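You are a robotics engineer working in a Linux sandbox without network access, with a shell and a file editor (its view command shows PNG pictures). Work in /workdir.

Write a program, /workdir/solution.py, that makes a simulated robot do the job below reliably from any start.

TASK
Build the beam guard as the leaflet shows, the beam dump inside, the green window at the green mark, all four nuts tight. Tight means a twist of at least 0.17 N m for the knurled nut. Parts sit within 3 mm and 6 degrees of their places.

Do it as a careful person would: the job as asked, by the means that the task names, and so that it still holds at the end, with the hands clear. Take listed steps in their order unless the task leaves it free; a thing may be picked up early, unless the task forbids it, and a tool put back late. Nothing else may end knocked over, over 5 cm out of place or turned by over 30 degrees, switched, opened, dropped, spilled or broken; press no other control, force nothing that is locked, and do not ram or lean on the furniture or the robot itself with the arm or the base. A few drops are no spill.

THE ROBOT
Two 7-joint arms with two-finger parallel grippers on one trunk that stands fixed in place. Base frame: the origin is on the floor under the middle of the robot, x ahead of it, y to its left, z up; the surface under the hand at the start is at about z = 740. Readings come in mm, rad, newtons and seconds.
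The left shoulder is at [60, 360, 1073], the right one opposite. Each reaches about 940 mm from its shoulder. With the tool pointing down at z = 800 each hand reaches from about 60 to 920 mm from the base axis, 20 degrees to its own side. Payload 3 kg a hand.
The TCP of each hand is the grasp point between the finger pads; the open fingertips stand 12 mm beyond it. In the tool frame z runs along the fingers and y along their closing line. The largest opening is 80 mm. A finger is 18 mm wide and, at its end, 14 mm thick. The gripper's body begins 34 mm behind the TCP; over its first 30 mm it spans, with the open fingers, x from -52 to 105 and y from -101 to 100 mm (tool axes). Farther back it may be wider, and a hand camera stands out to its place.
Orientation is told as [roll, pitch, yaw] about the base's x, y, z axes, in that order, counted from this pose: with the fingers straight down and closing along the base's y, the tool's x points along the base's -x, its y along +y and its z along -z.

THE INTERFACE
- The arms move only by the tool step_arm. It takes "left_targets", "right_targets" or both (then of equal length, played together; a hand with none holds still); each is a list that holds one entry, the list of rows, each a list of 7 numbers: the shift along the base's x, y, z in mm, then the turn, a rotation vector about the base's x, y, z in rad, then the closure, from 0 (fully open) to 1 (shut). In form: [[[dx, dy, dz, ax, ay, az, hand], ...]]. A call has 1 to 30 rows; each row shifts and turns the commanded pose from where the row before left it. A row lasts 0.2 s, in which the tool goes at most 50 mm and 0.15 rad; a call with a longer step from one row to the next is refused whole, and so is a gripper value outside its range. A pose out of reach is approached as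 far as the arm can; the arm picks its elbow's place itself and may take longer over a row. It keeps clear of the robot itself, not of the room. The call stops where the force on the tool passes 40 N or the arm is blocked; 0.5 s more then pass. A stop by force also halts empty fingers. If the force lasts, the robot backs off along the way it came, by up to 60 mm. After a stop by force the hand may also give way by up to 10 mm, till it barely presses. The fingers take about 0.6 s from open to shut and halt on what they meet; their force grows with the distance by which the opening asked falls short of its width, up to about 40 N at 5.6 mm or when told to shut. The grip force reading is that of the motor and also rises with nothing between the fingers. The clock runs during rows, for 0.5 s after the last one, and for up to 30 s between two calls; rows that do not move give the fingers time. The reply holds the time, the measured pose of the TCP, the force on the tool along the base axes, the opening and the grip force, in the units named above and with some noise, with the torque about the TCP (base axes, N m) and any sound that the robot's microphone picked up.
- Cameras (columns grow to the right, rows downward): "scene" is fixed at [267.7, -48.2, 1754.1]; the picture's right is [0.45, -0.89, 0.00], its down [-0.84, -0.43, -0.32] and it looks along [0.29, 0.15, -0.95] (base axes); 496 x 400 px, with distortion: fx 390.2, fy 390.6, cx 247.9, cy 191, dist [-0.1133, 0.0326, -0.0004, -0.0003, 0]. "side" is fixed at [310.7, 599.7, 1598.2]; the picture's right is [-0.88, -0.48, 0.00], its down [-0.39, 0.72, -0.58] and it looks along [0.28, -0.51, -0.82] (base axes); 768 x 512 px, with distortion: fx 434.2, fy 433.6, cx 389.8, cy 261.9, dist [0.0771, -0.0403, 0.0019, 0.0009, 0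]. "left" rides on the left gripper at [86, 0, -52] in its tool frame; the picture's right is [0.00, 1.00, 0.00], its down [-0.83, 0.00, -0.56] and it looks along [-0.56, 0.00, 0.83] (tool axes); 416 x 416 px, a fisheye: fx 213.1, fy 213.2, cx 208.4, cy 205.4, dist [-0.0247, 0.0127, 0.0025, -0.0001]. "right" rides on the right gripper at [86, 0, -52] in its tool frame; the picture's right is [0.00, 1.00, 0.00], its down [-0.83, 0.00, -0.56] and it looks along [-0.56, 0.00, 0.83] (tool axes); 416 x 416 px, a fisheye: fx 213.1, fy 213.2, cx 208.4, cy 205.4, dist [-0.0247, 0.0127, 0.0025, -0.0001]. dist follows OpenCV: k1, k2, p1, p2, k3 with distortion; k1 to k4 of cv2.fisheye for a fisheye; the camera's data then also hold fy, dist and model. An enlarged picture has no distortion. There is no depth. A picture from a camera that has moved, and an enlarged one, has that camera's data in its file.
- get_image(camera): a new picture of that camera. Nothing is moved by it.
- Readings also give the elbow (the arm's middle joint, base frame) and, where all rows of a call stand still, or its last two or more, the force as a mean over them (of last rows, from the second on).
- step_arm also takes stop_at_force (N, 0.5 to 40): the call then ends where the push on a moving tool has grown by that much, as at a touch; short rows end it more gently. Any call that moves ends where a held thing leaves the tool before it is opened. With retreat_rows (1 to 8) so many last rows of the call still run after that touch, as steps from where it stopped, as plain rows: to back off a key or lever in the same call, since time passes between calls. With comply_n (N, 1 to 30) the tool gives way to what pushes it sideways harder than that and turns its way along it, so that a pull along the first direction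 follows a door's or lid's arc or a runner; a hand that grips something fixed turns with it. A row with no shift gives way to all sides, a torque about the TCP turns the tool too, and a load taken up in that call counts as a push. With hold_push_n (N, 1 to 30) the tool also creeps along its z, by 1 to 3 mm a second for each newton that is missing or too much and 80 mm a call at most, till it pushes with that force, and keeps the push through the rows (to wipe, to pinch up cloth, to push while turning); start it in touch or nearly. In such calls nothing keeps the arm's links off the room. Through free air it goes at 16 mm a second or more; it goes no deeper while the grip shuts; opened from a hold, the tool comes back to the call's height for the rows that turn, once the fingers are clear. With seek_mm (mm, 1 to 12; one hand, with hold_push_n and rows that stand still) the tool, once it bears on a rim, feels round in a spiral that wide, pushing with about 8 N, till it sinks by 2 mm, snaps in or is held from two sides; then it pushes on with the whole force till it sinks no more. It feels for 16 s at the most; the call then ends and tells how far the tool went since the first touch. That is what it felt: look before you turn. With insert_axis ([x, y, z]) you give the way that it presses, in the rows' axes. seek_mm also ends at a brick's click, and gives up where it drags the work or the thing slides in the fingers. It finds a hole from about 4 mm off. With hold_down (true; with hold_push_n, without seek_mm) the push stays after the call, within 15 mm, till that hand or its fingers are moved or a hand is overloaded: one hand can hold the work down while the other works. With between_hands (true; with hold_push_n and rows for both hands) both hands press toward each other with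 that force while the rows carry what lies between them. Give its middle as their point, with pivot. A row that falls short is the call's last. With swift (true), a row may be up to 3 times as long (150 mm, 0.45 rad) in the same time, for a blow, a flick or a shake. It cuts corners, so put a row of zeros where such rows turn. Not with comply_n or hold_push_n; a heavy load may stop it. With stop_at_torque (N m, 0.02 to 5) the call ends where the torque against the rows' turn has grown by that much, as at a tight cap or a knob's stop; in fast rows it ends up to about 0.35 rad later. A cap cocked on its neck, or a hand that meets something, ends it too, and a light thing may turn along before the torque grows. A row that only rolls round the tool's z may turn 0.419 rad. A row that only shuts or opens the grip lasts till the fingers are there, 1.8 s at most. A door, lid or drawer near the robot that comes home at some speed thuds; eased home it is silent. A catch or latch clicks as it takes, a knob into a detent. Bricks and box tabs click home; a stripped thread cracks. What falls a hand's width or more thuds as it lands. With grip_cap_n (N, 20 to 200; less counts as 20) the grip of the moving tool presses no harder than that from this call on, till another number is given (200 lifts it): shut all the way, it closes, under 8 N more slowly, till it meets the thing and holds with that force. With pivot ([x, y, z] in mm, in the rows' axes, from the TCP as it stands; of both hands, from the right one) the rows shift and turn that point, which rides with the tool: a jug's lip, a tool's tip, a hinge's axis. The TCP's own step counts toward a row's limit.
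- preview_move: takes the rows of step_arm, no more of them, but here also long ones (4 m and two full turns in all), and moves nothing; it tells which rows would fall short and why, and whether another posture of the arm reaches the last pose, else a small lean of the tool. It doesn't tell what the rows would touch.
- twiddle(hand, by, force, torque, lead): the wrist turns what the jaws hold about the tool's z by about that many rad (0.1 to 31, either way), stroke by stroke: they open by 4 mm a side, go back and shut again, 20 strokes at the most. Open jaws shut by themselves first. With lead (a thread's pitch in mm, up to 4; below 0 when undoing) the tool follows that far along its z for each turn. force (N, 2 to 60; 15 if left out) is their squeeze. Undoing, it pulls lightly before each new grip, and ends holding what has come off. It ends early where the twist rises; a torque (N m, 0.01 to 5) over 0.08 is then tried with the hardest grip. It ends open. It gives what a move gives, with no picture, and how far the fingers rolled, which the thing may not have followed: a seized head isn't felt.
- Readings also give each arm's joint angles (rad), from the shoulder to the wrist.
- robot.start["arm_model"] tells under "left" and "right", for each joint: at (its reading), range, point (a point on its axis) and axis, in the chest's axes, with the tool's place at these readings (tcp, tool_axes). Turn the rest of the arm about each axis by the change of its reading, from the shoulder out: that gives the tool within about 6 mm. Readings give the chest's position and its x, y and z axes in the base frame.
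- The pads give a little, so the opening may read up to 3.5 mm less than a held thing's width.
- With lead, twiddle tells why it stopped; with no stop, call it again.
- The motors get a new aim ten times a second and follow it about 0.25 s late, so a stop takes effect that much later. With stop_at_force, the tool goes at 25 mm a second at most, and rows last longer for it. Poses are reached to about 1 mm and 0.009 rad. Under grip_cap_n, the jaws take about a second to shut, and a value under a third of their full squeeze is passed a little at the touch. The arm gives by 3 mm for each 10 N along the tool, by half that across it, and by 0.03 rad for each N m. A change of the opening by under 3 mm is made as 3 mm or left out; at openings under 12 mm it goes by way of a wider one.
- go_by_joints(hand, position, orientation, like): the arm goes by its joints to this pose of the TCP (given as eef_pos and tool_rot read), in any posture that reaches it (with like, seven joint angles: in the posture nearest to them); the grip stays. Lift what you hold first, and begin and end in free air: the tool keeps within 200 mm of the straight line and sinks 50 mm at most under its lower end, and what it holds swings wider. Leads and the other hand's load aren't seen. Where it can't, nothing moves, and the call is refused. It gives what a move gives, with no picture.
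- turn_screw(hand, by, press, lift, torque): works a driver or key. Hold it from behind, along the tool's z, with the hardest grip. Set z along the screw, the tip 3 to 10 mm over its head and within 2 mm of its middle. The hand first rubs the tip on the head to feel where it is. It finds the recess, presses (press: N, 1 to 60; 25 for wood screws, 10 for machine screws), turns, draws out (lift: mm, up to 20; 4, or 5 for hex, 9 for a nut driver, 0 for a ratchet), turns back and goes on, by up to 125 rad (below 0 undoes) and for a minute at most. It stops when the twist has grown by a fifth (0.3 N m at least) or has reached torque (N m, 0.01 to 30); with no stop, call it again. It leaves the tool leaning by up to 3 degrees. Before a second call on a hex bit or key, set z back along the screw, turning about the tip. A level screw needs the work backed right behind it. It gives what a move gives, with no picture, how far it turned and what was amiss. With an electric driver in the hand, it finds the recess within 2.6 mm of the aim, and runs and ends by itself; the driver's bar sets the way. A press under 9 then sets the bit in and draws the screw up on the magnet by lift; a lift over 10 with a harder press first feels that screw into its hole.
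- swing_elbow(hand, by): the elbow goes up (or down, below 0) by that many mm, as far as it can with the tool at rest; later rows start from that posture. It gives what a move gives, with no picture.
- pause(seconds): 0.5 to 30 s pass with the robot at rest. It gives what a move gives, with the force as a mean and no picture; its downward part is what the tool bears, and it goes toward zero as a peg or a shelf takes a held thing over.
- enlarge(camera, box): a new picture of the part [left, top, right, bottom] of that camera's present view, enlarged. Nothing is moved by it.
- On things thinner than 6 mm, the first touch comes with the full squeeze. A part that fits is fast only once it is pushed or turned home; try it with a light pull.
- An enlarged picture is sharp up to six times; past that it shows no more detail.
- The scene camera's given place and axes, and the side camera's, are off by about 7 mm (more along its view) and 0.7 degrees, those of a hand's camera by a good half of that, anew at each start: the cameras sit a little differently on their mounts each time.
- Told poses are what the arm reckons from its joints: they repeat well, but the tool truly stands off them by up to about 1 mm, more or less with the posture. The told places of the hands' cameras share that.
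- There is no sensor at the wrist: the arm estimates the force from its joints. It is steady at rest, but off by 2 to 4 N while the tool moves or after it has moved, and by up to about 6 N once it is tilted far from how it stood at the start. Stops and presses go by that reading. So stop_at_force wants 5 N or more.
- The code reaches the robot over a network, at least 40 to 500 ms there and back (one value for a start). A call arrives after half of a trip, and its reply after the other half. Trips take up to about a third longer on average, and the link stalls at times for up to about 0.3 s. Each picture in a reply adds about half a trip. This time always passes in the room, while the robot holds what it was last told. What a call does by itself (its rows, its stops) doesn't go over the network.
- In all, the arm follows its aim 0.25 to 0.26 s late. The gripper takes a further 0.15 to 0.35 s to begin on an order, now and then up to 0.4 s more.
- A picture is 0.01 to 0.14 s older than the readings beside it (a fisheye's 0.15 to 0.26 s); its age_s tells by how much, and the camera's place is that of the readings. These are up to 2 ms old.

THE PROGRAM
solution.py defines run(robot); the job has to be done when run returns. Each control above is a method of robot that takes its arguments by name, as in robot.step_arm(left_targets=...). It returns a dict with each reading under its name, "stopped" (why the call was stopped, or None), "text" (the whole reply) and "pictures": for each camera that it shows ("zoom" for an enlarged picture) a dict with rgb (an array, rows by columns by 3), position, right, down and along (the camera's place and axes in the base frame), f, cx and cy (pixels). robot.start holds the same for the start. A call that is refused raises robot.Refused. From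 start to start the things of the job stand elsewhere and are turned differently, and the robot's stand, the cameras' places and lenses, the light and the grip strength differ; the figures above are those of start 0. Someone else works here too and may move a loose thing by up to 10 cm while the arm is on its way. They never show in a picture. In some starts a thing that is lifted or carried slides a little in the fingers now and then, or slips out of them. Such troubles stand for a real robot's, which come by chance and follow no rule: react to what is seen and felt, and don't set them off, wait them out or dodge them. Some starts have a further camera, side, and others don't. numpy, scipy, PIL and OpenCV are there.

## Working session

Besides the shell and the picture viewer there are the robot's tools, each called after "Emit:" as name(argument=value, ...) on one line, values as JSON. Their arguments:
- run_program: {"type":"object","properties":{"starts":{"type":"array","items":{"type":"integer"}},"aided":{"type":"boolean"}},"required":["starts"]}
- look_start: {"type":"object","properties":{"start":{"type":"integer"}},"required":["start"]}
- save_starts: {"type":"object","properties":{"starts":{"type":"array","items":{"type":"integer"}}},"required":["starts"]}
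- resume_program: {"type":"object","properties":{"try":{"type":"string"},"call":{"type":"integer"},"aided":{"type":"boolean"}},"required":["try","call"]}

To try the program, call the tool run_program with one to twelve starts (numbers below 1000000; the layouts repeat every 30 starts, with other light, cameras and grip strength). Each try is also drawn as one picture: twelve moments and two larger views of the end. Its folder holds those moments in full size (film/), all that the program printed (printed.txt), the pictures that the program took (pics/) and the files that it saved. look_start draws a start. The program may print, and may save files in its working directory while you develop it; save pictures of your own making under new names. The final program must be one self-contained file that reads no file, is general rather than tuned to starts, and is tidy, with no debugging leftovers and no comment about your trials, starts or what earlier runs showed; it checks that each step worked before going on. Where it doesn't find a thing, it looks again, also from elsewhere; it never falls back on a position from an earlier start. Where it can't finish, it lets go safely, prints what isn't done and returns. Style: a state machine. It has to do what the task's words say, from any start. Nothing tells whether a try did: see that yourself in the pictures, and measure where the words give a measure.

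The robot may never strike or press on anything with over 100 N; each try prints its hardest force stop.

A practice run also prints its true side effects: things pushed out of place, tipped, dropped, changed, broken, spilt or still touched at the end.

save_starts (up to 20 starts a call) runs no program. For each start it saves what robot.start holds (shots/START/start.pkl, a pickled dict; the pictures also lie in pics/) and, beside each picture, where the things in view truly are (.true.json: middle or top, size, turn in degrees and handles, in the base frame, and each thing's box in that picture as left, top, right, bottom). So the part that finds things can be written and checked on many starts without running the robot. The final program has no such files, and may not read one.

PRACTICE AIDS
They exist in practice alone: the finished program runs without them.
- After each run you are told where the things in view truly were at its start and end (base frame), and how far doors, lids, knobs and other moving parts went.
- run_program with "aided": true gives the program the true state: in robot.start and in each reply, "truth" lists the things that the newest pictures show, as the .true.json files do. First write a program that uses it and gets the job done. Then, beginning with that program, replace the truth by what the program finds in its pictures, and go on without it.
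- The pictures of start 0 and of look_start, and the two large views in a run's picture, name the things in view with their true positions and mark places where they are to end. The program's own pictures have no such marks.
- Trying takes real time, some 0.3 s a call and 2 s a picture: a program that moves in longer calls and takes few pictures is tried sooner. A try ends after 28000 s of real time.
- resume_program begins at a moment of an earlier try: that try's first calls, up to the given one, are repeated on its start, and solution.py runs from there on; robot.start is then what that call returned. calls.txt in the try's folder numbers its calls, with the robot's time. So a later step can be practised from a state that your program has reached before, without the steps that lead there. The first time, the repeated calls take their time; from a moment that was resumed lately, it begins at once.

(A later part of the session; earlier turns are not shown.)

```bash
cd /workdir; cat src/a_geometry.py src/b_vision.py
```

```text
"""Builds the beam guard: dump, posts, panels, window, roof, nuts.

Lengths are in mm, angles in rad. Poses are 4 x 4 matrices with z up: a part's origin is the middle of its top, a hand's
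is its TCP, with the fingers closing along y and the camera on the -x side.
"""
from dataclasses import dataclass
from enum import Enum, auto
from functools import cache
from itertools import groupby, product
from typing import Callable

import cv2
import numpy as np
from numpy.linalg import inv, norm
from scipy import fft, ndimage
from scipy.spatial.transform import Rotation

TABLE = 740.0
QUARTER = np.pi / 2


# ---------------------------------------------------------------- geometry

def frame(x=0.0, y=0.0, z=0.0, yaw=0.0, pitch=0.0, roll=0.0):
    pose = np.eye(4)
    pose[:3, :3] = Rotation.from_euler("xyz", [roll, pitch, yaw]).as_matrix()
    pose[:3, 3] = x, y, z
    return pose


def twist(step):
    pose = frame(*step[:3])
    pose[:3, :3] = Rotation.from_rotvec(step[3:]).as_matrix()
    return pose


def untwist(pose):
    return np.r_[pose[:3, 3], Rotation.from_matrix(pose[:3, :3]).as_rotvec()]


def apply(pose, points):
    return np.asarray(points, float) @ pose[:3, :3].T + pose[:3, 3]


def raised(pose, dz):
    return frame(z=dz) @ pose


def at_height(pose, z):
    return raised(pose, z - pose[2, 3])


def backed(hand, distance):
    """The hand drawn back as steeply as is possible with a part between its fingers."""
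    return frame(*distance * unit((0, 0, 1) - hand[2, 1] * hand[:3, 1])) @ hand


def yaw_of(pose):
    return np.arctan2(pose[1, 0] - pose[0, 1], pose[0, 0] + pose[1, 1])


def tilt_of(pose):
    return np.arccos(np.clip(pose[2, 2], -1, 1))


def angle_between(a, b):
    return np.arccos(np.clip(((a[..., :3, :3] * b[..., :3, :3]).sum((-1, -2)) - 1) / 2, -1, 1))


def apart(a, b):
    return norm(a[:2, 3] - b[:2, 3])


def wrap(angle, period=2 * np.pi):
    return (angle + period / 2) % period - period / 2


def unit(v):
    return v / np.maximum(norm(v, axis=-1, keepdims=True), 1e-9)


def corners(half):
    return np.array(list(product((-1, 1), repeat=3))) * np.asarray(half, float)


@dataclass
class Solid:
    """A box whose edges along z are rounded."""
    pose: np.ndarray
    half: tuple
    radius: float = 0.0

    def moved(self, pose):
        return Solid(pose @ self.pose, self.half, self.radius)

    def distance(self, points):
        out = np.abs((points - self.pose[:3, 3]) @ self.pose[:3, :3]) - self.half
        aside = norm(np.maximum(out[..., :2] + self.radius, 0), axis=-1) - self.radius
        return np.where(out[..., 2] > 0, np.hypot(np.maximum(aside, 0), out[..., 2]), aside)

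    def hides(self, points, eye):
        origin = (eye - self.pose[:3, 3]) @ self.pose[:3, :3]
        ray = (points - eye) @ self.pose[:3, :3]
        ray[np.abs(ray) < 1e-9] = 1e-9
        half = np.array(self.half) - 0.15 * self.radius * np.array([1, 1, 0])
        a, b = (-half - origin) / ray, (half - origin) / ray
        enter, leave = np.minimum(a, b).max(1), np.maximum(a, b).min(1)
        return (enter < leave) & (leave > 0) & (enter < 1 - 4 / norm(ray, axis=1))

    def skin(self, pitch=8.0):
        axes = [np.linspace(-h, h, int(2 * h / pitch) + 2) for h in self.half]
        points = np.stack(np.meshgrid(*axes), -1).reshape(-1, 3)
        points = points[(np.abs(points) >= np.array(self.half) - 1e-6).any(1)]
        core = np.clip(points[:, :2], self.radius - np.array(self.half[:2]), np.array(self.half[:2]) - self.radius)
        out = points[:, :2] - core
        points[:, :2] = core + unit(out) * np.minimum(norm(out, axis=1, keepdims=True), self.radius)
        return apply(self.pose, points)


def upright(x, y, low, high, hx, hy, radius=0.0):
    return Solid(frame(x, y, (low + high) / 2), (hx, hy, (high - low) / 2), radius)


# ---------------------------------------------------------------- edge models
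# An edge model has one row for each point: place, direction, and the tone of colour that grows to its left.

ANY = np.zeros(3)
LIGHT = np.ones(3) / 3
DARK = -LIGHT
RED = np.array([1.0, -0.5, -0.5])
GREEN = np.array([-0.5, 1.0, -0.5])
BLUE = np.array([-0.5, -0.5, 1.0])
YELLOW = -BLUE


def line(a, b, tone, pitch=3.0):
    a, b = np.array(a, float), np.array(b, float)
    n = max(1, round(norm(b - a) / pitch))
    along = (np.arange(n)[:, None] + 0.5) / n
    return np.hstack([a + along * (b - a), np.tile(np.r_[unit(b - a), tone], (n, 1))])


def polygon(xy, z, tone, pitch=3.0):
    return np.vstack([line([*xy[i - 1], z], [*xy[i], z], tone, pitch) for i in range(len(xy))])


def rectangle(x, y, hx, hy):
    return [(x - hx, y - hy), (x + hx, y - hy), (x + hx, y + hy), (x - hx, y + hy)]


def circle(x, y, z, r, tone, n=36):
    a = (np.arange(n) + 0.5) * 2 * np.pi / n
    c, s = np.cos(a), np.sin(a)
    return np.column_stack([x + r * c, y + r * s, z + 0 * a, -s, c, 0 * a, np.tile(tone, (n, 1))])


def flanks(x, y, low, high, r, eye, tone, pitch=3.0):
    d = eye[:2] - (x, y)
    toward, aside = np.arctan2(d[1], d[0]), np.arccos(r / max(norm(d), r))
    right, left = ((x + r * np.cos(toward + s * aside), y + r * np.sin(toward + s * aside)) for s in (1, -1))
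    return np.vstack([line([*right, low], [*right, high], tone, pitch), line([*left, high], [*left, low], tone, pitch)])


def block(half, top, eye, tone, pitch, creases=False):
    """The outline of a box as the eye sees it, and on request the edges within that outline."""
    half, middle = np.array(half, float), np.array([0, 0, top - half[2]])
    faces = [sign * axis for axis in np.eye(3) for sign in (1, -1)]
    shown = [(eye - middle) @ face > half @ np.abs(face) for face in faces]
    edges = [np.empty((0, 9))]
    for (i, face), (j, other) in product(enumerate(faces), repeat=2):
        if shown[i] and face @ other == 0 and (not shown[j] or (creases and i < j)):
            at, along = middle + (face + other) * half, np.cross(face, other) * (half - 0.7)
            edges.append(line(at - along, at + along, ANY if shown[j] else tone, min(pitch, norm(along) / (5 if creases else 2))))
    return np.vstack(edges)


def drum(r, low, high, eye, tone, n=48):
    """The outline of a cylinder as the eye sees it."""
    edges = [flanks(0, 0, low + 1, high - 1, r, eye, tone, 2)] if norm(eye[:2]) > r + 0.3 * abs(eye[2]) else []
    for z, up in ((high, 1), (low, -1)):
        rim = circle(0, 0, z, r, tone, n)
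        wall = ((eye - rim[:, :3])[:, :2] * rim[:, :2]).sum(1) > 0
        cap = (eye[2] - z) * up > 0
        rim[:, 3:6] *= up if cap else -up
        edges.append(rim[wall != cap])
    return np.vstack(edges)


def moved(pose, edges):
    return np.hstack([apply(pose, edges[:, :3]), edges[:, 3:6] @ pose[:3, :3].T, edges[:, 6:]])


# ---------------------------------------------------------------- pictures

MOUNT = frame(-86.4, 0, 52.0, QUARTER) @ frame(roll=np.pi - np.arcsin(0.5627))


class View:
    """An undistorted picture, in the logarithm of its colours, from a hand's camera."""

    def __init__(self, log, f, centre, hand, mount):
        self.log, self.f, self.centre, self.hand = log, f, np.array(centre), hand
        self.pose = hand @ mount
        self.screen = []     # the solids of the hand that were in the way

    @property
    def eye(self):
        return self.pose[:3, 3]

    def project(self, points):
        q = (points - self.eye) @ self.pose[:3, :3]
        return q[..., :2] / np.maximum(q[..., 2:], 1e-3) * self.f + self.centre

    def shows(self, points):
        at = self.project(points)
        return np.minimum(at, self.log.shape[1::-1] - at).min(-1) > 3

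    def sample(self, points, blur=0.0):
        grid = np.clip(self.project(points) - 0.5, -9, 9999).astype(np.float32).reshape(len(points), -1, 2)
        log = cv2.GaussianBlur(self.log, (0, 0), blur) if blur > 0.6 else self.log
        return cv2.remap(log, grid, None, cv2.INTER_LINEAR, borderMode=cv2.BORDER_REPLICATE).reshape(points.shape)


def stitch(tiles, mount):
    """Joins overlapping views that were taken from one place."""
    f = tiles[0].f
    low = np.min([-tile.centre / tile.f for tile in tiles], 0)
    high = np.max([(tile.log.shape[1::-1] - tile.centre) / tile.f for tile in tiles], 0)
    rays = np.stack(np.meshgrid(*(np.arange(a + 0.5 / f, b, 1 / f) for a, b in zip(low, high))), -1)
    total, weights = 0, 0
    for tile in tiles:
        at = (rays * tile.f + tile.centre).astype(np.float32)
        weight = np.maximum(np.minimum(at, tile.log.shape[1::-1] - at).min(-1, keepdims=True), 1e-6)
        total += weight * cv2.remap(tile.log, at - 0.5, None, cv2.INTER_LINEAR, borderMode=cv2.BORDER_REPLICATE)
        weights += weight
    return View((total / weights).astype(np.float32), f, -low * f, tiles[0].hand, mount)


def match_edges(view, shape, pose, reach, solids):
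    """For each visible point of the shape: where it is, which way is across, how far off the nearest edge in the picture
    lies, how clear that edge is, and the size of a pixel there."""
    edges = moved(pose, shape(apply(inv(pose), view.eye)))
    edges = edges[view.shows(edges[:, :3])]
    for solid in [*solids, *view.screen]:
        edges = edges[~solid.hides(edges[:, :3], view.eye)]
    if len(edges) == 0:
        return np.empty((0, 9))
    points, along, tone = edges[:, :3], edges[:, 3:6], edges[:, 6:]
    ray = points - view.eye
    side = unit(np.cross(along, ray))
    pixel = (ray @ view.pose[:3, 2]) ** 2 / norm(ray, axis=1) / view.f
    half = np.maximum(reach, 2.5 * pixel)
    n = int(np.clip(np.ceil(np.median(half / pixel) / 0.8), 4, 24))
    across = (np.arange(-n - 3, n + 4) * (half / n)[:, None])[:, :, None, None] * side[:, None, None]
    ahead = (np.arange(-2, 3) * np.maximum(pixel, 0.2)[:, None])[:, None, :, None] * unit(np.cross(ray, side))[:, None, None]
    profile = view.sample(points[:, None, None] + across + ahead).mean(2)
    slope = (2 * (profile[:, 3:-1] - profile[:, 1:-3]) + profile[:, 4:] - profile[:, :-4]) / 3
    rise = np.where(tone.any(1)[:, None], (slope * tone[:, None]).sum(2), norm(slope, axis=2) / 1.7)
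    peaks = np.where((rise[:, 1:-1] >= rise[:, :-2]) & (rise[:, 1:-1] > rise[:, 2:]), rise[:, 1:-1], -1)
    i, k = np.arange(len(edges)), np.argmax(peaks * np.exp(-0.7 * (np.arange(-n, n + 1) / n) ** 2), 1)
    a, b, c = rise[i, k], rise[i, k + 1], rise[i, k + 2]
    offset = (k - n + np.clip(0.5 * (a - c) / np.minimum(a - 2 * b + c, -1e-9), -0.5, 0.5)) * half / n
    return np.column_stack([points, side, offset, np.clip(peaks[i, k] / 0.06 - 0.5, 0, 1), pixel])


def leverage(matches, pose):
    """How far each matched point moves across its edge for a small step of the pose."""
    normal = matches[:, 3:6] @ pose[:3, :3]
    return np.hstack([normal, np.cross(apply(inv(pose), matches[:, :3]), normal)])


def solve(jacobian, matches, reach, error, spread):
    """A robust step toward the edges, held back by a prior, and the share of the points that then lie on an edge."""
    offset, weight, pixel = matches[:, 6:].T
    scale, firm = np.maximum(reach / 3, 0.7 * pixel), 1 / np.maximum(spread, 1e-7) ** 2
    step = np.zeros(len(spread))
    for soft in (4, 2, 1, 1, 1):
        w = weight / (1 + ((jacobian @ step - offset) / (soft * scale)) ** 2) ** 2 / (3 * scale) ** 2
        step = np.linalg.solve(jacobian.T @ (w[:, None] * jacobian) + np.diag(firm), jacobian.T @ (w * offset) - firm * error)
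    return step, np.mean(weight * (np.abs(jacobian @ step - offset) < np.maximum(max(0.4, reach / 3), pixel)))


def fit(views, shape, guess, spread, reaches, solids=()):
    """The pose near the guess at which the shape lies on the pictures' edges, and its support from 0 to 1."""
    pose, support = guess, 0.0
    for reach in reaches:
        matches = np.vstack([match_edges(view, shape, pose, reach, solids) for view in views])
        if len(matches) < 20:
            return guess, 0.0
        step, support = solve(leverage(matches, pose), matches, reach, untwist(inv(guess) @ pose), np.array(spread))
        pose = pose @ twist(step)
    return pose, support


def best(fits):
    return max(fits, key=lambda pair: pair[1])


def fit_mount(views, shape, pose):
    """Finds where the camera sits on its hand from views of one level thing. Gives that, the thing's pose and the support."""
    error, spread = np.eye(4), np.array([50, 50, 0, 0, 0, 1, 3, 3, 3, 0.006, 0.006, 0.006])
    for reach in (10, 8, 5, 3, 1.5, 1, 0.7):
        for view in views:
            view.pose = view.hand @ MOUNT @ error
        matches = [match_edges(view, shape, pose, reach, ()) for view in views]
        jacobian = np.vstack([np.hstack([leverage(m, pose), -leverage(m, view.pose)]) for m, view in zip(matches, views)])
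        step, support = solve(jacobian, np.vstack(matches), reach, np.r_[np.zeros(6), untwist(error)], spread)
        pose, error = pose @ twist(step[:6]), error @ twist(step[6:])
    return MOUNT @ error, pose, support


def level_grid(area, z, cell):
    x, y = np.meshgrid(np.arange(area[0], area[2], cell), np.arange(area[1], area[3], cell), indexing="ij")
    return np.stack([x, y, np.full_like(x, z)], -1)


def scan(view, edges, kind, area, count):
    """The places and turns in the area at which a flat edge model best matches the view, the best first."""
    z, radius, cell = np.median(edges[:, 2]), norm(edges[:, :2], axis=1).max(), kind.cell
    grid = level_grid(np.array(area) + radius * np.array([-1, -1, 1, 1]), z, cell)
    colour, shown = view.sample(grid, 0.4 * cell * view.f / (view.eye[2] - z)), view.shows(grid)
    if kind.paint is not None:
        painted = ((colour - np.median(colour[shown], 0)) @ kind.paint > 0.25).astype(np.uint8)
        shown &= cv2.dilate(painted, np.ones((5, 5))) > 0
    slope = (cv2.Sobel(colour, -1, 0, 1) + 1j * cv2.Sobel(colour, -1, 1, 0)) * shown[..., None] / 4
    size, layers = [fft.next_fast_len(n) for n in shown.shape], []
    for tone in np.unique(edges[:, 6:], axis=0):
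        power = 1 if tone.any() else 2
        field = slope @ tone if tone.any() else (slope ** 2).mean(2)
        field /= np.maximum(np.abs(field), 0.12 ** power)
        layers.append((edges[(edges[:, 6:] == tone).all(1)], power, fft.fft2(field.astype(np.complex64), size)))
    yaws = np.linspace(0, kind.period, max(1, round(kind.period * radius / cell / 2)), endpoint=False)
    top, top_yaw = np.zeros(size), np.zeros(size)
    for yaw in yaws:
        spectrum = 0
        for part, power, field in layers:
            at = (part[:, 0] + 1j * part[:, 1]) * np.exp(1j * yaw) / cell
            stamp = np.zeros(size, np.complex64)
            np.add.at(stamp, (np.round(at.real).astype(int), np.round(at.imag).astype(int)),
                      (1j * (part[:, 3] + 1j * part[:, 4]) * np.exp(1j * yaw)) ** power)
            spectrum = spectrum + field * fft.fft2(stamp).conj()
        score = fft.ifft2(spectrum).real / len(edges)
        top_yaw[score > top] = yaw
        top = np.maximum(top, score)
    rim = int(radius / cell)
    top, top_yaw, grid = (a[rim:len(shown) - rim, rim:shown.shape[1] - rim] for a in (top, top_yaw, grid))
    peaks = np.argwhere((top > 0.2) & (top == cv2.dilate(np.ascontiguousarray(top), np.ones((11, 11)))))
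    peaks = sorted(map(tuple, peaks), key=lambda peak: -top[peak])[:count]
    return [(frame(*grid[peak][:2], 0, top_yaw[peak]), top[peak]) for peak in peaks]
```

```bash
cd /workdir; cat src/c_kit.py src/d_arm.py
```

```text
# ---------------------------------------------------------------- the kit

PLATE_TOP = TABLE + 14
RODS = [(62, 62), (-62, 62), (-62, -62), (62, -62)]
ROD_TOP, ROOF_TOP = 125.0, 136.0
SLOT = [(3.1, 15), (3.1, 11.8), (7.05, 11.8), (7.05, 9.95), (3.4, 5.9), (-3.4, 5.9), (-7.05, 9.95), (-7.05, 11.8),
        (-3.1, 11.8), (-3.1, 15), (-12, 15), (-14.1, 14.1), (-15, 12)]
QUARTERS = [frame(yaw=k * QUARTER) for k in range(4)]
PROFILE = np.vstack([polygon([apply(turn, [x, y, 0])[:2] for turn in QUARTERS for x, y in SLOT], 0, ANY, 2),
                     circle(0, 0, 0, 3.4, DARK, 12)])
MARK = polygon(rectangle(0, -76, 40, 6), 0, GREEN)


def rod_shape(eye):
    rim, face = circle(0, 0, ROD_TOP - 0.5, 2.6, ANY, 16), circle(0, 0, ROD_TOP, 2.1, ANY, 12)
    return np.vstack([flanks(0, 0, 30, ROD_TOP - 18, 3, eye, ANY, 8), flanks(0, 0, ROD_TOP - 14, ROD_TOP - 1.5, 3, eye, ANY, 1.5),
                      rim[rim[:, :2] @ eye[:2] < 0], face[face[:, :2] @ eye[:2] > 0]])


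def base_shape(eye):
    return np.vstack([block((88, 88, 7), 0, eye, DARK, 6), MARK,
                      *(moved(frame(x, y), rod_shape(eye - (x, y, 0))) for x, y in RODS)])


def dump_shape(eye):
    edges = [drum(20, -36, 0, eye, RED)]
    if eye[2] > 0:
        edges.append(circle(0, 0, 0, 13, DARK, 24))
    return np.vstack(edges)


def post_shape(eye):
    edges = [moved(frame(z=0 if eye[2] > 0 else -110), PROFILE) if abs(eye[2] + 55) > 55 + 0.2 * norm(eye[:2]) else np.empty((0, 9))]
    for turn in QUARTERS:
        ahead, aside, _ = eye @ turn[:3, :3]
        if ahead > 15 + 0.2 * abs(eye[2]):
            face = [line([15, y, -108], [15, y, -2], ANY, 8) for y in (-3.1, 3.1)]
            face += [line([15, 4 * s, z], [15, 12 * s, z], ANY, 1.5) for s in (-1, 1) for z in (0, -110)
                     if (eye[2] - z) * (z + 55) < 11 * norm(eye[:2])]
            edges.append(moved(turn, np.vstack(face)))
        if (ahead > 15) != (aside > 15):
            rounding = flanks(12, 12, -108, -2, 3, np.array([ahead, aside]), ANY, 6)
            edges.append(moved(turn, rounding[rounding[:, :2].sum(1) > 24]))
    return np.vstack(edges)


def roof_shape(eye):
    return np.vstack([block((79, 79, 2.5), -26, eye, YELLOW, 6), drum(25, -26, 0, eye, BLUE),
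                      *(circle(x, y, -26, 4, ANY, 8) for x, y in RODS)])


def roofed_shape(eye):
    return np.vstack([base_shape(eye), moved(frame(z=ROOF_TOP), roof_shape(eye - (0, 0, ROOF_TOP)))])


def nut_shape(eye):
    knurl, collar = drum(12.1, -10, 0, eye, DARK, 60), drum(7, -14, -10, eye, ANY, 30)
    if eye[2] < -14:
        rim = circle(0, 0, -14, 7, ANY, 30)
        collar = np.vstack([collar, rim[rim[:, :2] @ eye[:2] > 49]])
    edges = [knurl, collar[~upright(0, 0, -10, 0, 12, 12, 12).hides(collar[:, :3], eye) & ((collar[:, 2] < -11) | (eye[2] < -14))]]
    if abs(eye[2] + 7) > 7:
        edges.append(circle(0, 0, 0 if eye[2] > 0 else -14, 3.25, ANY, 12))
    return np.vstack(edges)


def leaflet_shape(eye):
    face = [(-96.5, -210, 0), (0, -210, 265), (0, 210, 265), (-96.5, 210, 0)]
    return np.vstack([line(face[i - 1], face[i], ANY, 10) for i in range(4)])


@dataclass(eq=False)
class Kind:
    name: str
    shape: Callable          # its edge model, given the eye's place
    outline: np.ndarray      # a flat edge model to scan for
    cell: float              # the grid of that scan
    solids: list
    top: float               # the height of its origin while it waits to be used
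    period: float            # the turn after which it is the same again; 0 if it is round
    width: float = 0.0       # between the fingers
    play: float = 0.0        # left between it and each open finger
    depth: float = 0.0       # of the TCP under its top
    sure: float = 0.4        # the support from which it counts as seen from afar
    paint: np.ndarray = None  # a tone that it must show
    patch: np.ndarray = None  # points that have its colour
    two_ended: bool = False  # is the same upside down
    rights: float = 0.0      # the tilt from which it falls back on its foot
    rack: tuple = ()         # what hides its foot while it waits

    @property
    def opening(self):
        return self.width + 2 * self.play

    @property
    def middle(self):
        return self.solids[0].pose[:3, 3]

    def overturned(self):
        return frame(*2 * self.middle, pitch=np.pi)

    def turns(self):
        """The ways in which the part is the same again."""
        turns = [frame(yaw=yaw) for yaw in np.arange(0, 6.28, self.period or np.pi / 12)]
        return np.array(turns + [self.overturned() @ turn for turn in turns if self.two_ended])

    def grips(self, leans):
        """Poses of the hand on the part. A leaning hand holds a pane toward its corner, and a post anywhere along it."""
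        return [frame(41 * np.sin(lean) * bool(self.rack), 0, -self.depth - deeper - 6, pitch=lean) @ frame(z=6)
                for lean in leans for deeper in ((0, 20, 41, 62) if self is POST and 0.8 < abs(lean) < 2.3 else (0,))]

    def like(self, pose, other):
        """The same part, with its pose told so that it is turned about as the other pose is."""
        poses = pose @ self.turns()
        pose = poses[np.argmin(angle_between(poses, other))]
        return pose if self.period else pose @ frame(yaw=yaw_of(inv(pose) @ other))


def pane_kind(name, tone):
    outline = np.vstack([line([-53, y, 0], [53, y, 0], ANY) for y in (-2.5, 2.5)])
    return Kind(name, lambda eye: block((53, 2.3, 52), 0, eye, tone, 4, creases=True), outline, 1.5,
                [upright(0, 0, -104, 0, 53, 2.5)], TABLE + 110, np.pi, 5, 6.5, 6, 0.28, tone,
                line([-50, 0, -1], [50, 0, -1], ANY)[:, :3], two_ended=True, rack=(upright(0, 0, -110, -84, 70, 30),))


BASE = Kind("base", base_shape, np.vstack([polygon(rectangle(0, 0, 88, 88), 0, DARK, 6), MARK]), 3.5,
            [upright(0, 0, -14, 0, 88, 88), *(upright(x, y, 0, ROD_TOP, 3, 3, 3) for x, y in RODS)], PLATE_TOP, 2 * np.pi)
DUMP = Kind("beam dump", dump_shape, np.vstack([circle(0, 0, 0, 20, RED), circle(0, 0, 0, 13, DARK, 18)]), 2,
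            [upright(0, 0, -36, 0, 20, 20, 20)], TABLE + 36, 0, 40, 9, 12, 0.4, RED, circle(0, 0, 0, 16, ANY)[:, :3],
            rights=0.5)
POST = Kind("post", post_shape, PROFILE, 1.25, [upright(0, 0, -110, 0, 15, 15, 3)], TABLE + 110, QUARTER, 30, 10, 8,
            two_ended=True)
PANEL, WINDOW = pane_kind("blue panel", BLUE), pane_kind("green window", GREEN)
ROOF = Kind("roof", roof_shape, polygon(rectangle(0, 0, 79, 79), -26, YELLOW, 6), 3,
            [upright(0, 0, -31, -26, 79, 79), upright(0, 0, -26, 0, 25, 25, 25)], TABLE + 31, QUARTER, 50, 10, 10, 0.36,
            YELLOW)
NUT = Kind("nut", nut_shape, circle(0, 0, -3, 12.5, DARK), 2,
           [upright(0, 0, -10, 0, 12.5, 12.5, 12.5), upright(0, 0, -14, -10, 7, 7, 7)], TABLE + 14, 0, 24, 7.5, -0.5, 0.34,
           None, circle(0, 0, -5, 7, ANY)[:, :3], rights=0.8)
LEAFLET = Kind("leaflet", leaflet_shape,
               np.vstack([line([-96.5, 210, 0], [-96.5, -210, 0], BLUE, 8),
                          *(line([-96.5, y - 25, 0], [-96.5, y + 25, 0], BLUE, 4) for y in (-240, 240))]), 5,
               [Solid(frame(-48.2, 0, 132.5, pitch=0.349) @ frame(75), (75, 210, 141))], TABLE, 2 * np.pi)
PARTS = (POST, PANEL, WINDOW, ROOF, DUMP, NUT)


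@dataclass(eq=False)
class Seat:
    """A part's place on the base."""
    kind: Kind
    pose: np.ndarray
    entry: float             # how far the part slides down from where it begins to engage
    thread: float = 0.0      # how far it is then screwed on


STEPS = [[Seat(DUMP, frame(z=30), 6)],
         [Seat(POST, frame(x, y, 105), 130) for x, y in RODS],
         [Seat(PANEL, turn @ frame(0, -62, 104), 105) for turn in QUARTERS[1:]],
         [Seat(WINDOW, frame(0, -62, 104), 105)],
         [Seat(ROOF, frame(z=ROOF_TOP), 20)],
         [Seat(NUT, frame(x, y, 124), 9, 6) for x, y in RODS]]
SEATS = [seat for step in STEPS for seat in step]


@dataclass(eq=False)
class Thing:
    kind: Kind
    pose: np.ndarray
    shifted: bool = False    # has been stood on a free spot

    @property
    def middle(self):
        return apply(self.pose, self.kind.middle)

    @property
    def tipped(self):
        return tilt_of(self.pose) > 0.3

    def solids(self):
        return [solid.moved(self.pose) for solid in self.kind.solids]

    def skin(self):
        return np.vstack([solid.skin() for solid in self.solids()])

    def corners(self):
        return np.vstack([apply(solid.pose, corners(solid.half)) for solid in self.solids()])


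# ---------------------------------------------------------------- the arms

class Setback(Exception):
    """A step did not work out."""


HAND = [upright(0, 0, 34, 100, 31, 101, 10), upright(41, 0, 34, 85, 11, 22), upright(-70, 0, 34, 80, 35, 18),
        upright(0, 0, 100, 135, 45, 90, 45), upright(0, 0, 135, 260, 52, 52, 52)]
HAND_SKIN = np.vstack([solid.skin() for solid in HAND])


def fingers(gap):
    return [finger for s in (-1, 1) for finger in (upright(0, s * (gap / 2 + 7), -12, 8, 9, 7),
                                                   upright(0, s * (gap / 2 + 15), 8, 34, 10, 11))]


@cache
def hand_skin(gap):
    return np.vstack([HAND_SKIN, *(finger.skin(5) for finger in fingers(gap))])


class Arm:
    def __init__(self, robot, side):
        model = robot.start["arm_model"][side]
        self.robot, self.side, self.lens = robot, side, robot.start["pictures"][side]
        self.shoulder = np.add(robot.start["chest position"], model["point"][0])
        self.roll_middle = np.mean(model["range"][6]) * np.sign(model["axis"][6][2])
        self.roll_limit = np.ptp(model["range"][6]) / 2 - 0.3
        self.outward, self.home = np.sign(self.shoulder[1]), list(robot.start[side + "_joint angles"])
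        self.mount, self.calibrated, self.closure = MOUNT, False, 0.0
        self.load = None     # the held thing, with its pose in the hand
        self.read(robot.start)
        self.aim = self.pose

    def read(self, reply):
        self.pose = frame(*reply[self.side + "_eef_pos"], *reply[self.side + "_tool_rot"][::-1])
        self.gap, self.squeeze = reply[self.side + "_finger_gap"], reply[self.side + "_grasp_force"]
        self.wound = abs(reply[self.side + "_joint angles"][0]) > 1.6

    def middle_yaw(self, pose):
        """The yaw of the hand at this place with the last joint in the middle of its range."""
        x, y, _ = apply(pose, [0, 0, 207]) - self.shoulder
        return np.arctan2(y, x) + self.roll_middle

    def roll(self, pose):
        return wrap(yaw_of(pose) - self.middle_yaw(pose))

    def span_slack(self, pose):
        """By how much the wrist lies within the arm's reach, as far as the elbow and the wrist's bend allow."""
        wrist = (apply(pose, [0, 0, 207]) - self.shoulder) @ pose[:3, :3]
        span = np.hypot(norm(wrist[:2]) - 88, wrist[2])
        forearm = np.arccos(np.clip((span ** 2 + 393 ** 2 - 327 ** 2) / (2 * 393 * span), -1, 1)) + 0.21
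        bend = np.arctan2(norm(wrist[:2]) - 88, -wrist[2]) - forearm
        return min(706 - span, span - 235, 400 * (bend + 0.3))

    def wrist_joint(self, pose):
        wrist = apply(pose, [0, 0, 207])
        return wrist + 88 * unit(pose[:3, :2] @ ((self.shoulder - wrist) @ pose[:3, :2]))

    def slack(self, pose):
        return min(self.span_slack(pose), 200 * (self.roll_limit - abs(self.roll(pose))))

    def within_reach(self, pose):
        for _ in range(40):
            if self.span_slack(pose) < 0:
                out = pose[:2, 3] - self.shoulder[:2]
                pose = frame(*unit(out) * 5 * np.sign(550 - norm(out))) @ pose
        return pose

    def path(self, start, goal, step, turn):
        """Poses along the straight way, which turns the way round that the last joint allows."""
        yaws = [self.middle_yaw(pose) + self.roll(pose) for pose in (start, goal)]
        leans = [untwist(frame(yaw=-yaw) @ pose)[3:] for yaw, pose in zip(yaws, (start, goal))]
        shift, angle = goal[:3, 3] - start[:3, 3], np.hypot(yaws[1] - yaws[0], norm(leans[1] - leans[0]))
        n = int(max(1, np.ceil(norm(shift) / step), np.ceil(angle / turn)))
        return [frame(*(start[:3, 3] + t * shift), (1 - t) * yaws[0] + t * yaws[1])
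                @ twist(np.r_[0, 0, 0, (1 - t) * leans[0] + t * leans[1]]) for t in np.linspace(0, 1, n + 1)]

    def move(self, goal, step=40.0, turn=0.14, rest=0, leeway=0.0, **stops):
        """Goes straight to the goal, or as near as the leeway asks. Tells whether one of the given stops ended the move."""
        poses = self.path(self.aim, goal, step, turn)
        rows = [[*(b - a)[:3, 3].tolist(), *untwist(b @ inv(a))[3:].tolist(), self.closure] for a, b in zip(poses, poses[1:])]
        rows += [[0] * 6 + [self.closure]] * rest
        for first in range(0, len(rows), 30):
            reply = self.robot.step_arm(**{self.side + "_targets": [rows[first:first + 30]]}, **stops)
            self.read(reply)
            short = any("out of reach" in key for key in reply)
            if self.load and not self.holds(self.load.kind):
                self.aim = self.pose
                raise Setback(f"the {self.load.kind.name} has slipped out")
            if reply["stopped"] or short:
                break
        else:
            error = untwist(inv(goal) @ self.pose)
            self.aim = goal @ twist(0.2 * error) if norm(error[:3]) < 3 else self.pose
            return False
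        self.aim = self.pose
        if not reply["stopped"] and norm((goal - self.pose)[:3, 3]) < leeway:
            return False
        if short or "asked" not in reply["stopped"]:
            raise Setback(f"the {self.side} arm was held up ({reply['stopped'] or 'out of reach'})")
        if "stop_at_force" in stops:
            way = unit((goal - poses[0])[:3, 3])
            self.aim = frame(*way * (way @ (self.pose - goal)[:3, 3])) @ goal
        return True

    def feel(self, goal, force, step=3.0):
        """Goes gently to the goal, and tells how far short of it it met something. A touch counts when it repeats."""
        back, touch = unit((self.aim - goal)[:3, 3]), np.inf
        while self.move(goal, step, stop_at_force=force):
            short = back @ (self.pose - goal)[:3, 3]
            if short > touch - 1.5 or short < 1.5:
                return short
            touch = short
            self.move(frame(*back * (short + 3)) @ goal)
        return 0.0

    def settle(self, goal):
        for _ in range(3):
            self.move(goal, step=12, rest=2)
            if apart(self.pose, goal) < 0.4:
                break
            self.aim = self.aim @ twist(0.6 * untwist(inv(self.aim) @ self.pose))

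    def unwind(self):
        """Takes up the posture of the start again, with the elbow up, and leaves the hand where it is."""
        self.read(self.robot.go_by_joints(hand=self.side, position=self.pose[:3, 3].tolist(),
                                          orientation=[0, 0, float(yaw_of(self.pose))], like=self.home))
        self.aim = self.pose

    def open_to(self, gap):
        self.closure, self.load = float(np.clip(1 - gap / 80, 0, 1)), None
        self.move(self.aim, rest=1)

    def holds(self, kind):
        return -3.5 < self.gap - kind.width < 2

    def solids(self, load=True):
        """What hides things from the hand's camera."""
        own = [HAND[0], *fingers(self.gap), *(self.load.solids() if load and self.load else [])]
        return [solid.moved(self.pose) for solid in own]

    def skin(self):
        return np.vstack([hand_skin(round(self.gap)), *([self.load.skin()] if self.load else [])])

    def window(self, low, high):
        """An enlarged picture between two directions of view, given as tangents."""
        rays = np.stack(np.meshgrid(*np.linspace(low, high, 5).T), -1)
        radius = np.maximum(norm(rays, axis=-1, keepdims=True), 1e-9)
        angle = np.arctan(radius)
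        at = rays / radius * angle * np.polyval([*self.lens["dist"][::-1], 1], angle ** 2) * self.lens["f"]
        at += (self.lens["cx"], self.lens["cy"])
        box = np.clip([at[:, 0, 0].max(), at[0, :, 1].max(), at[:, -1, 0].min(), at[-1, :, 1].min()], 0, len(self.lens["rgb"]))
        picture = self.robot.enlarge(camera=self.side, box=[round(edge) for edge in box])["pictures"]["zoom"]
        hand = self.pose.copy()
        axes = np.column_stack([picture[name] for name in ("right", "down", "along")])
        hand[:3, :3] = Rotation.from_matrix(axes @ MOUNT[:3, :3].T).as_matrix()
        log = np.log(picture["rgb"].astype(np.float32) + 12)
        view = View(log, picture["f"], (picture["cx"], picture["cy"]), hand, self.mount)
        view.screen = self.solids()
        return view

    def look(self, points, margin):
        """An enlarged picture that shows the points and so many mm round them."""
        seen = apply(inv(self.pose @ self.mount), points)
        depth = np.maximum(seen[:, 2:], 20)
        low, high = ((seen[:, :2] - margin) / depth).min(0), ((seen[:, :2] + margin) / depth).max(0)
        return self.window(np.clip(low, -1.3, 0.7), np.clip(high, -0.9, (1.3, 0.95)))

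    def overview(self):
        return stitch([self.window((x, y), (x + 1, y + 1)) for x in (-0.95, -0.05) for y in (-1.2, -0.6)], self.mount)
```

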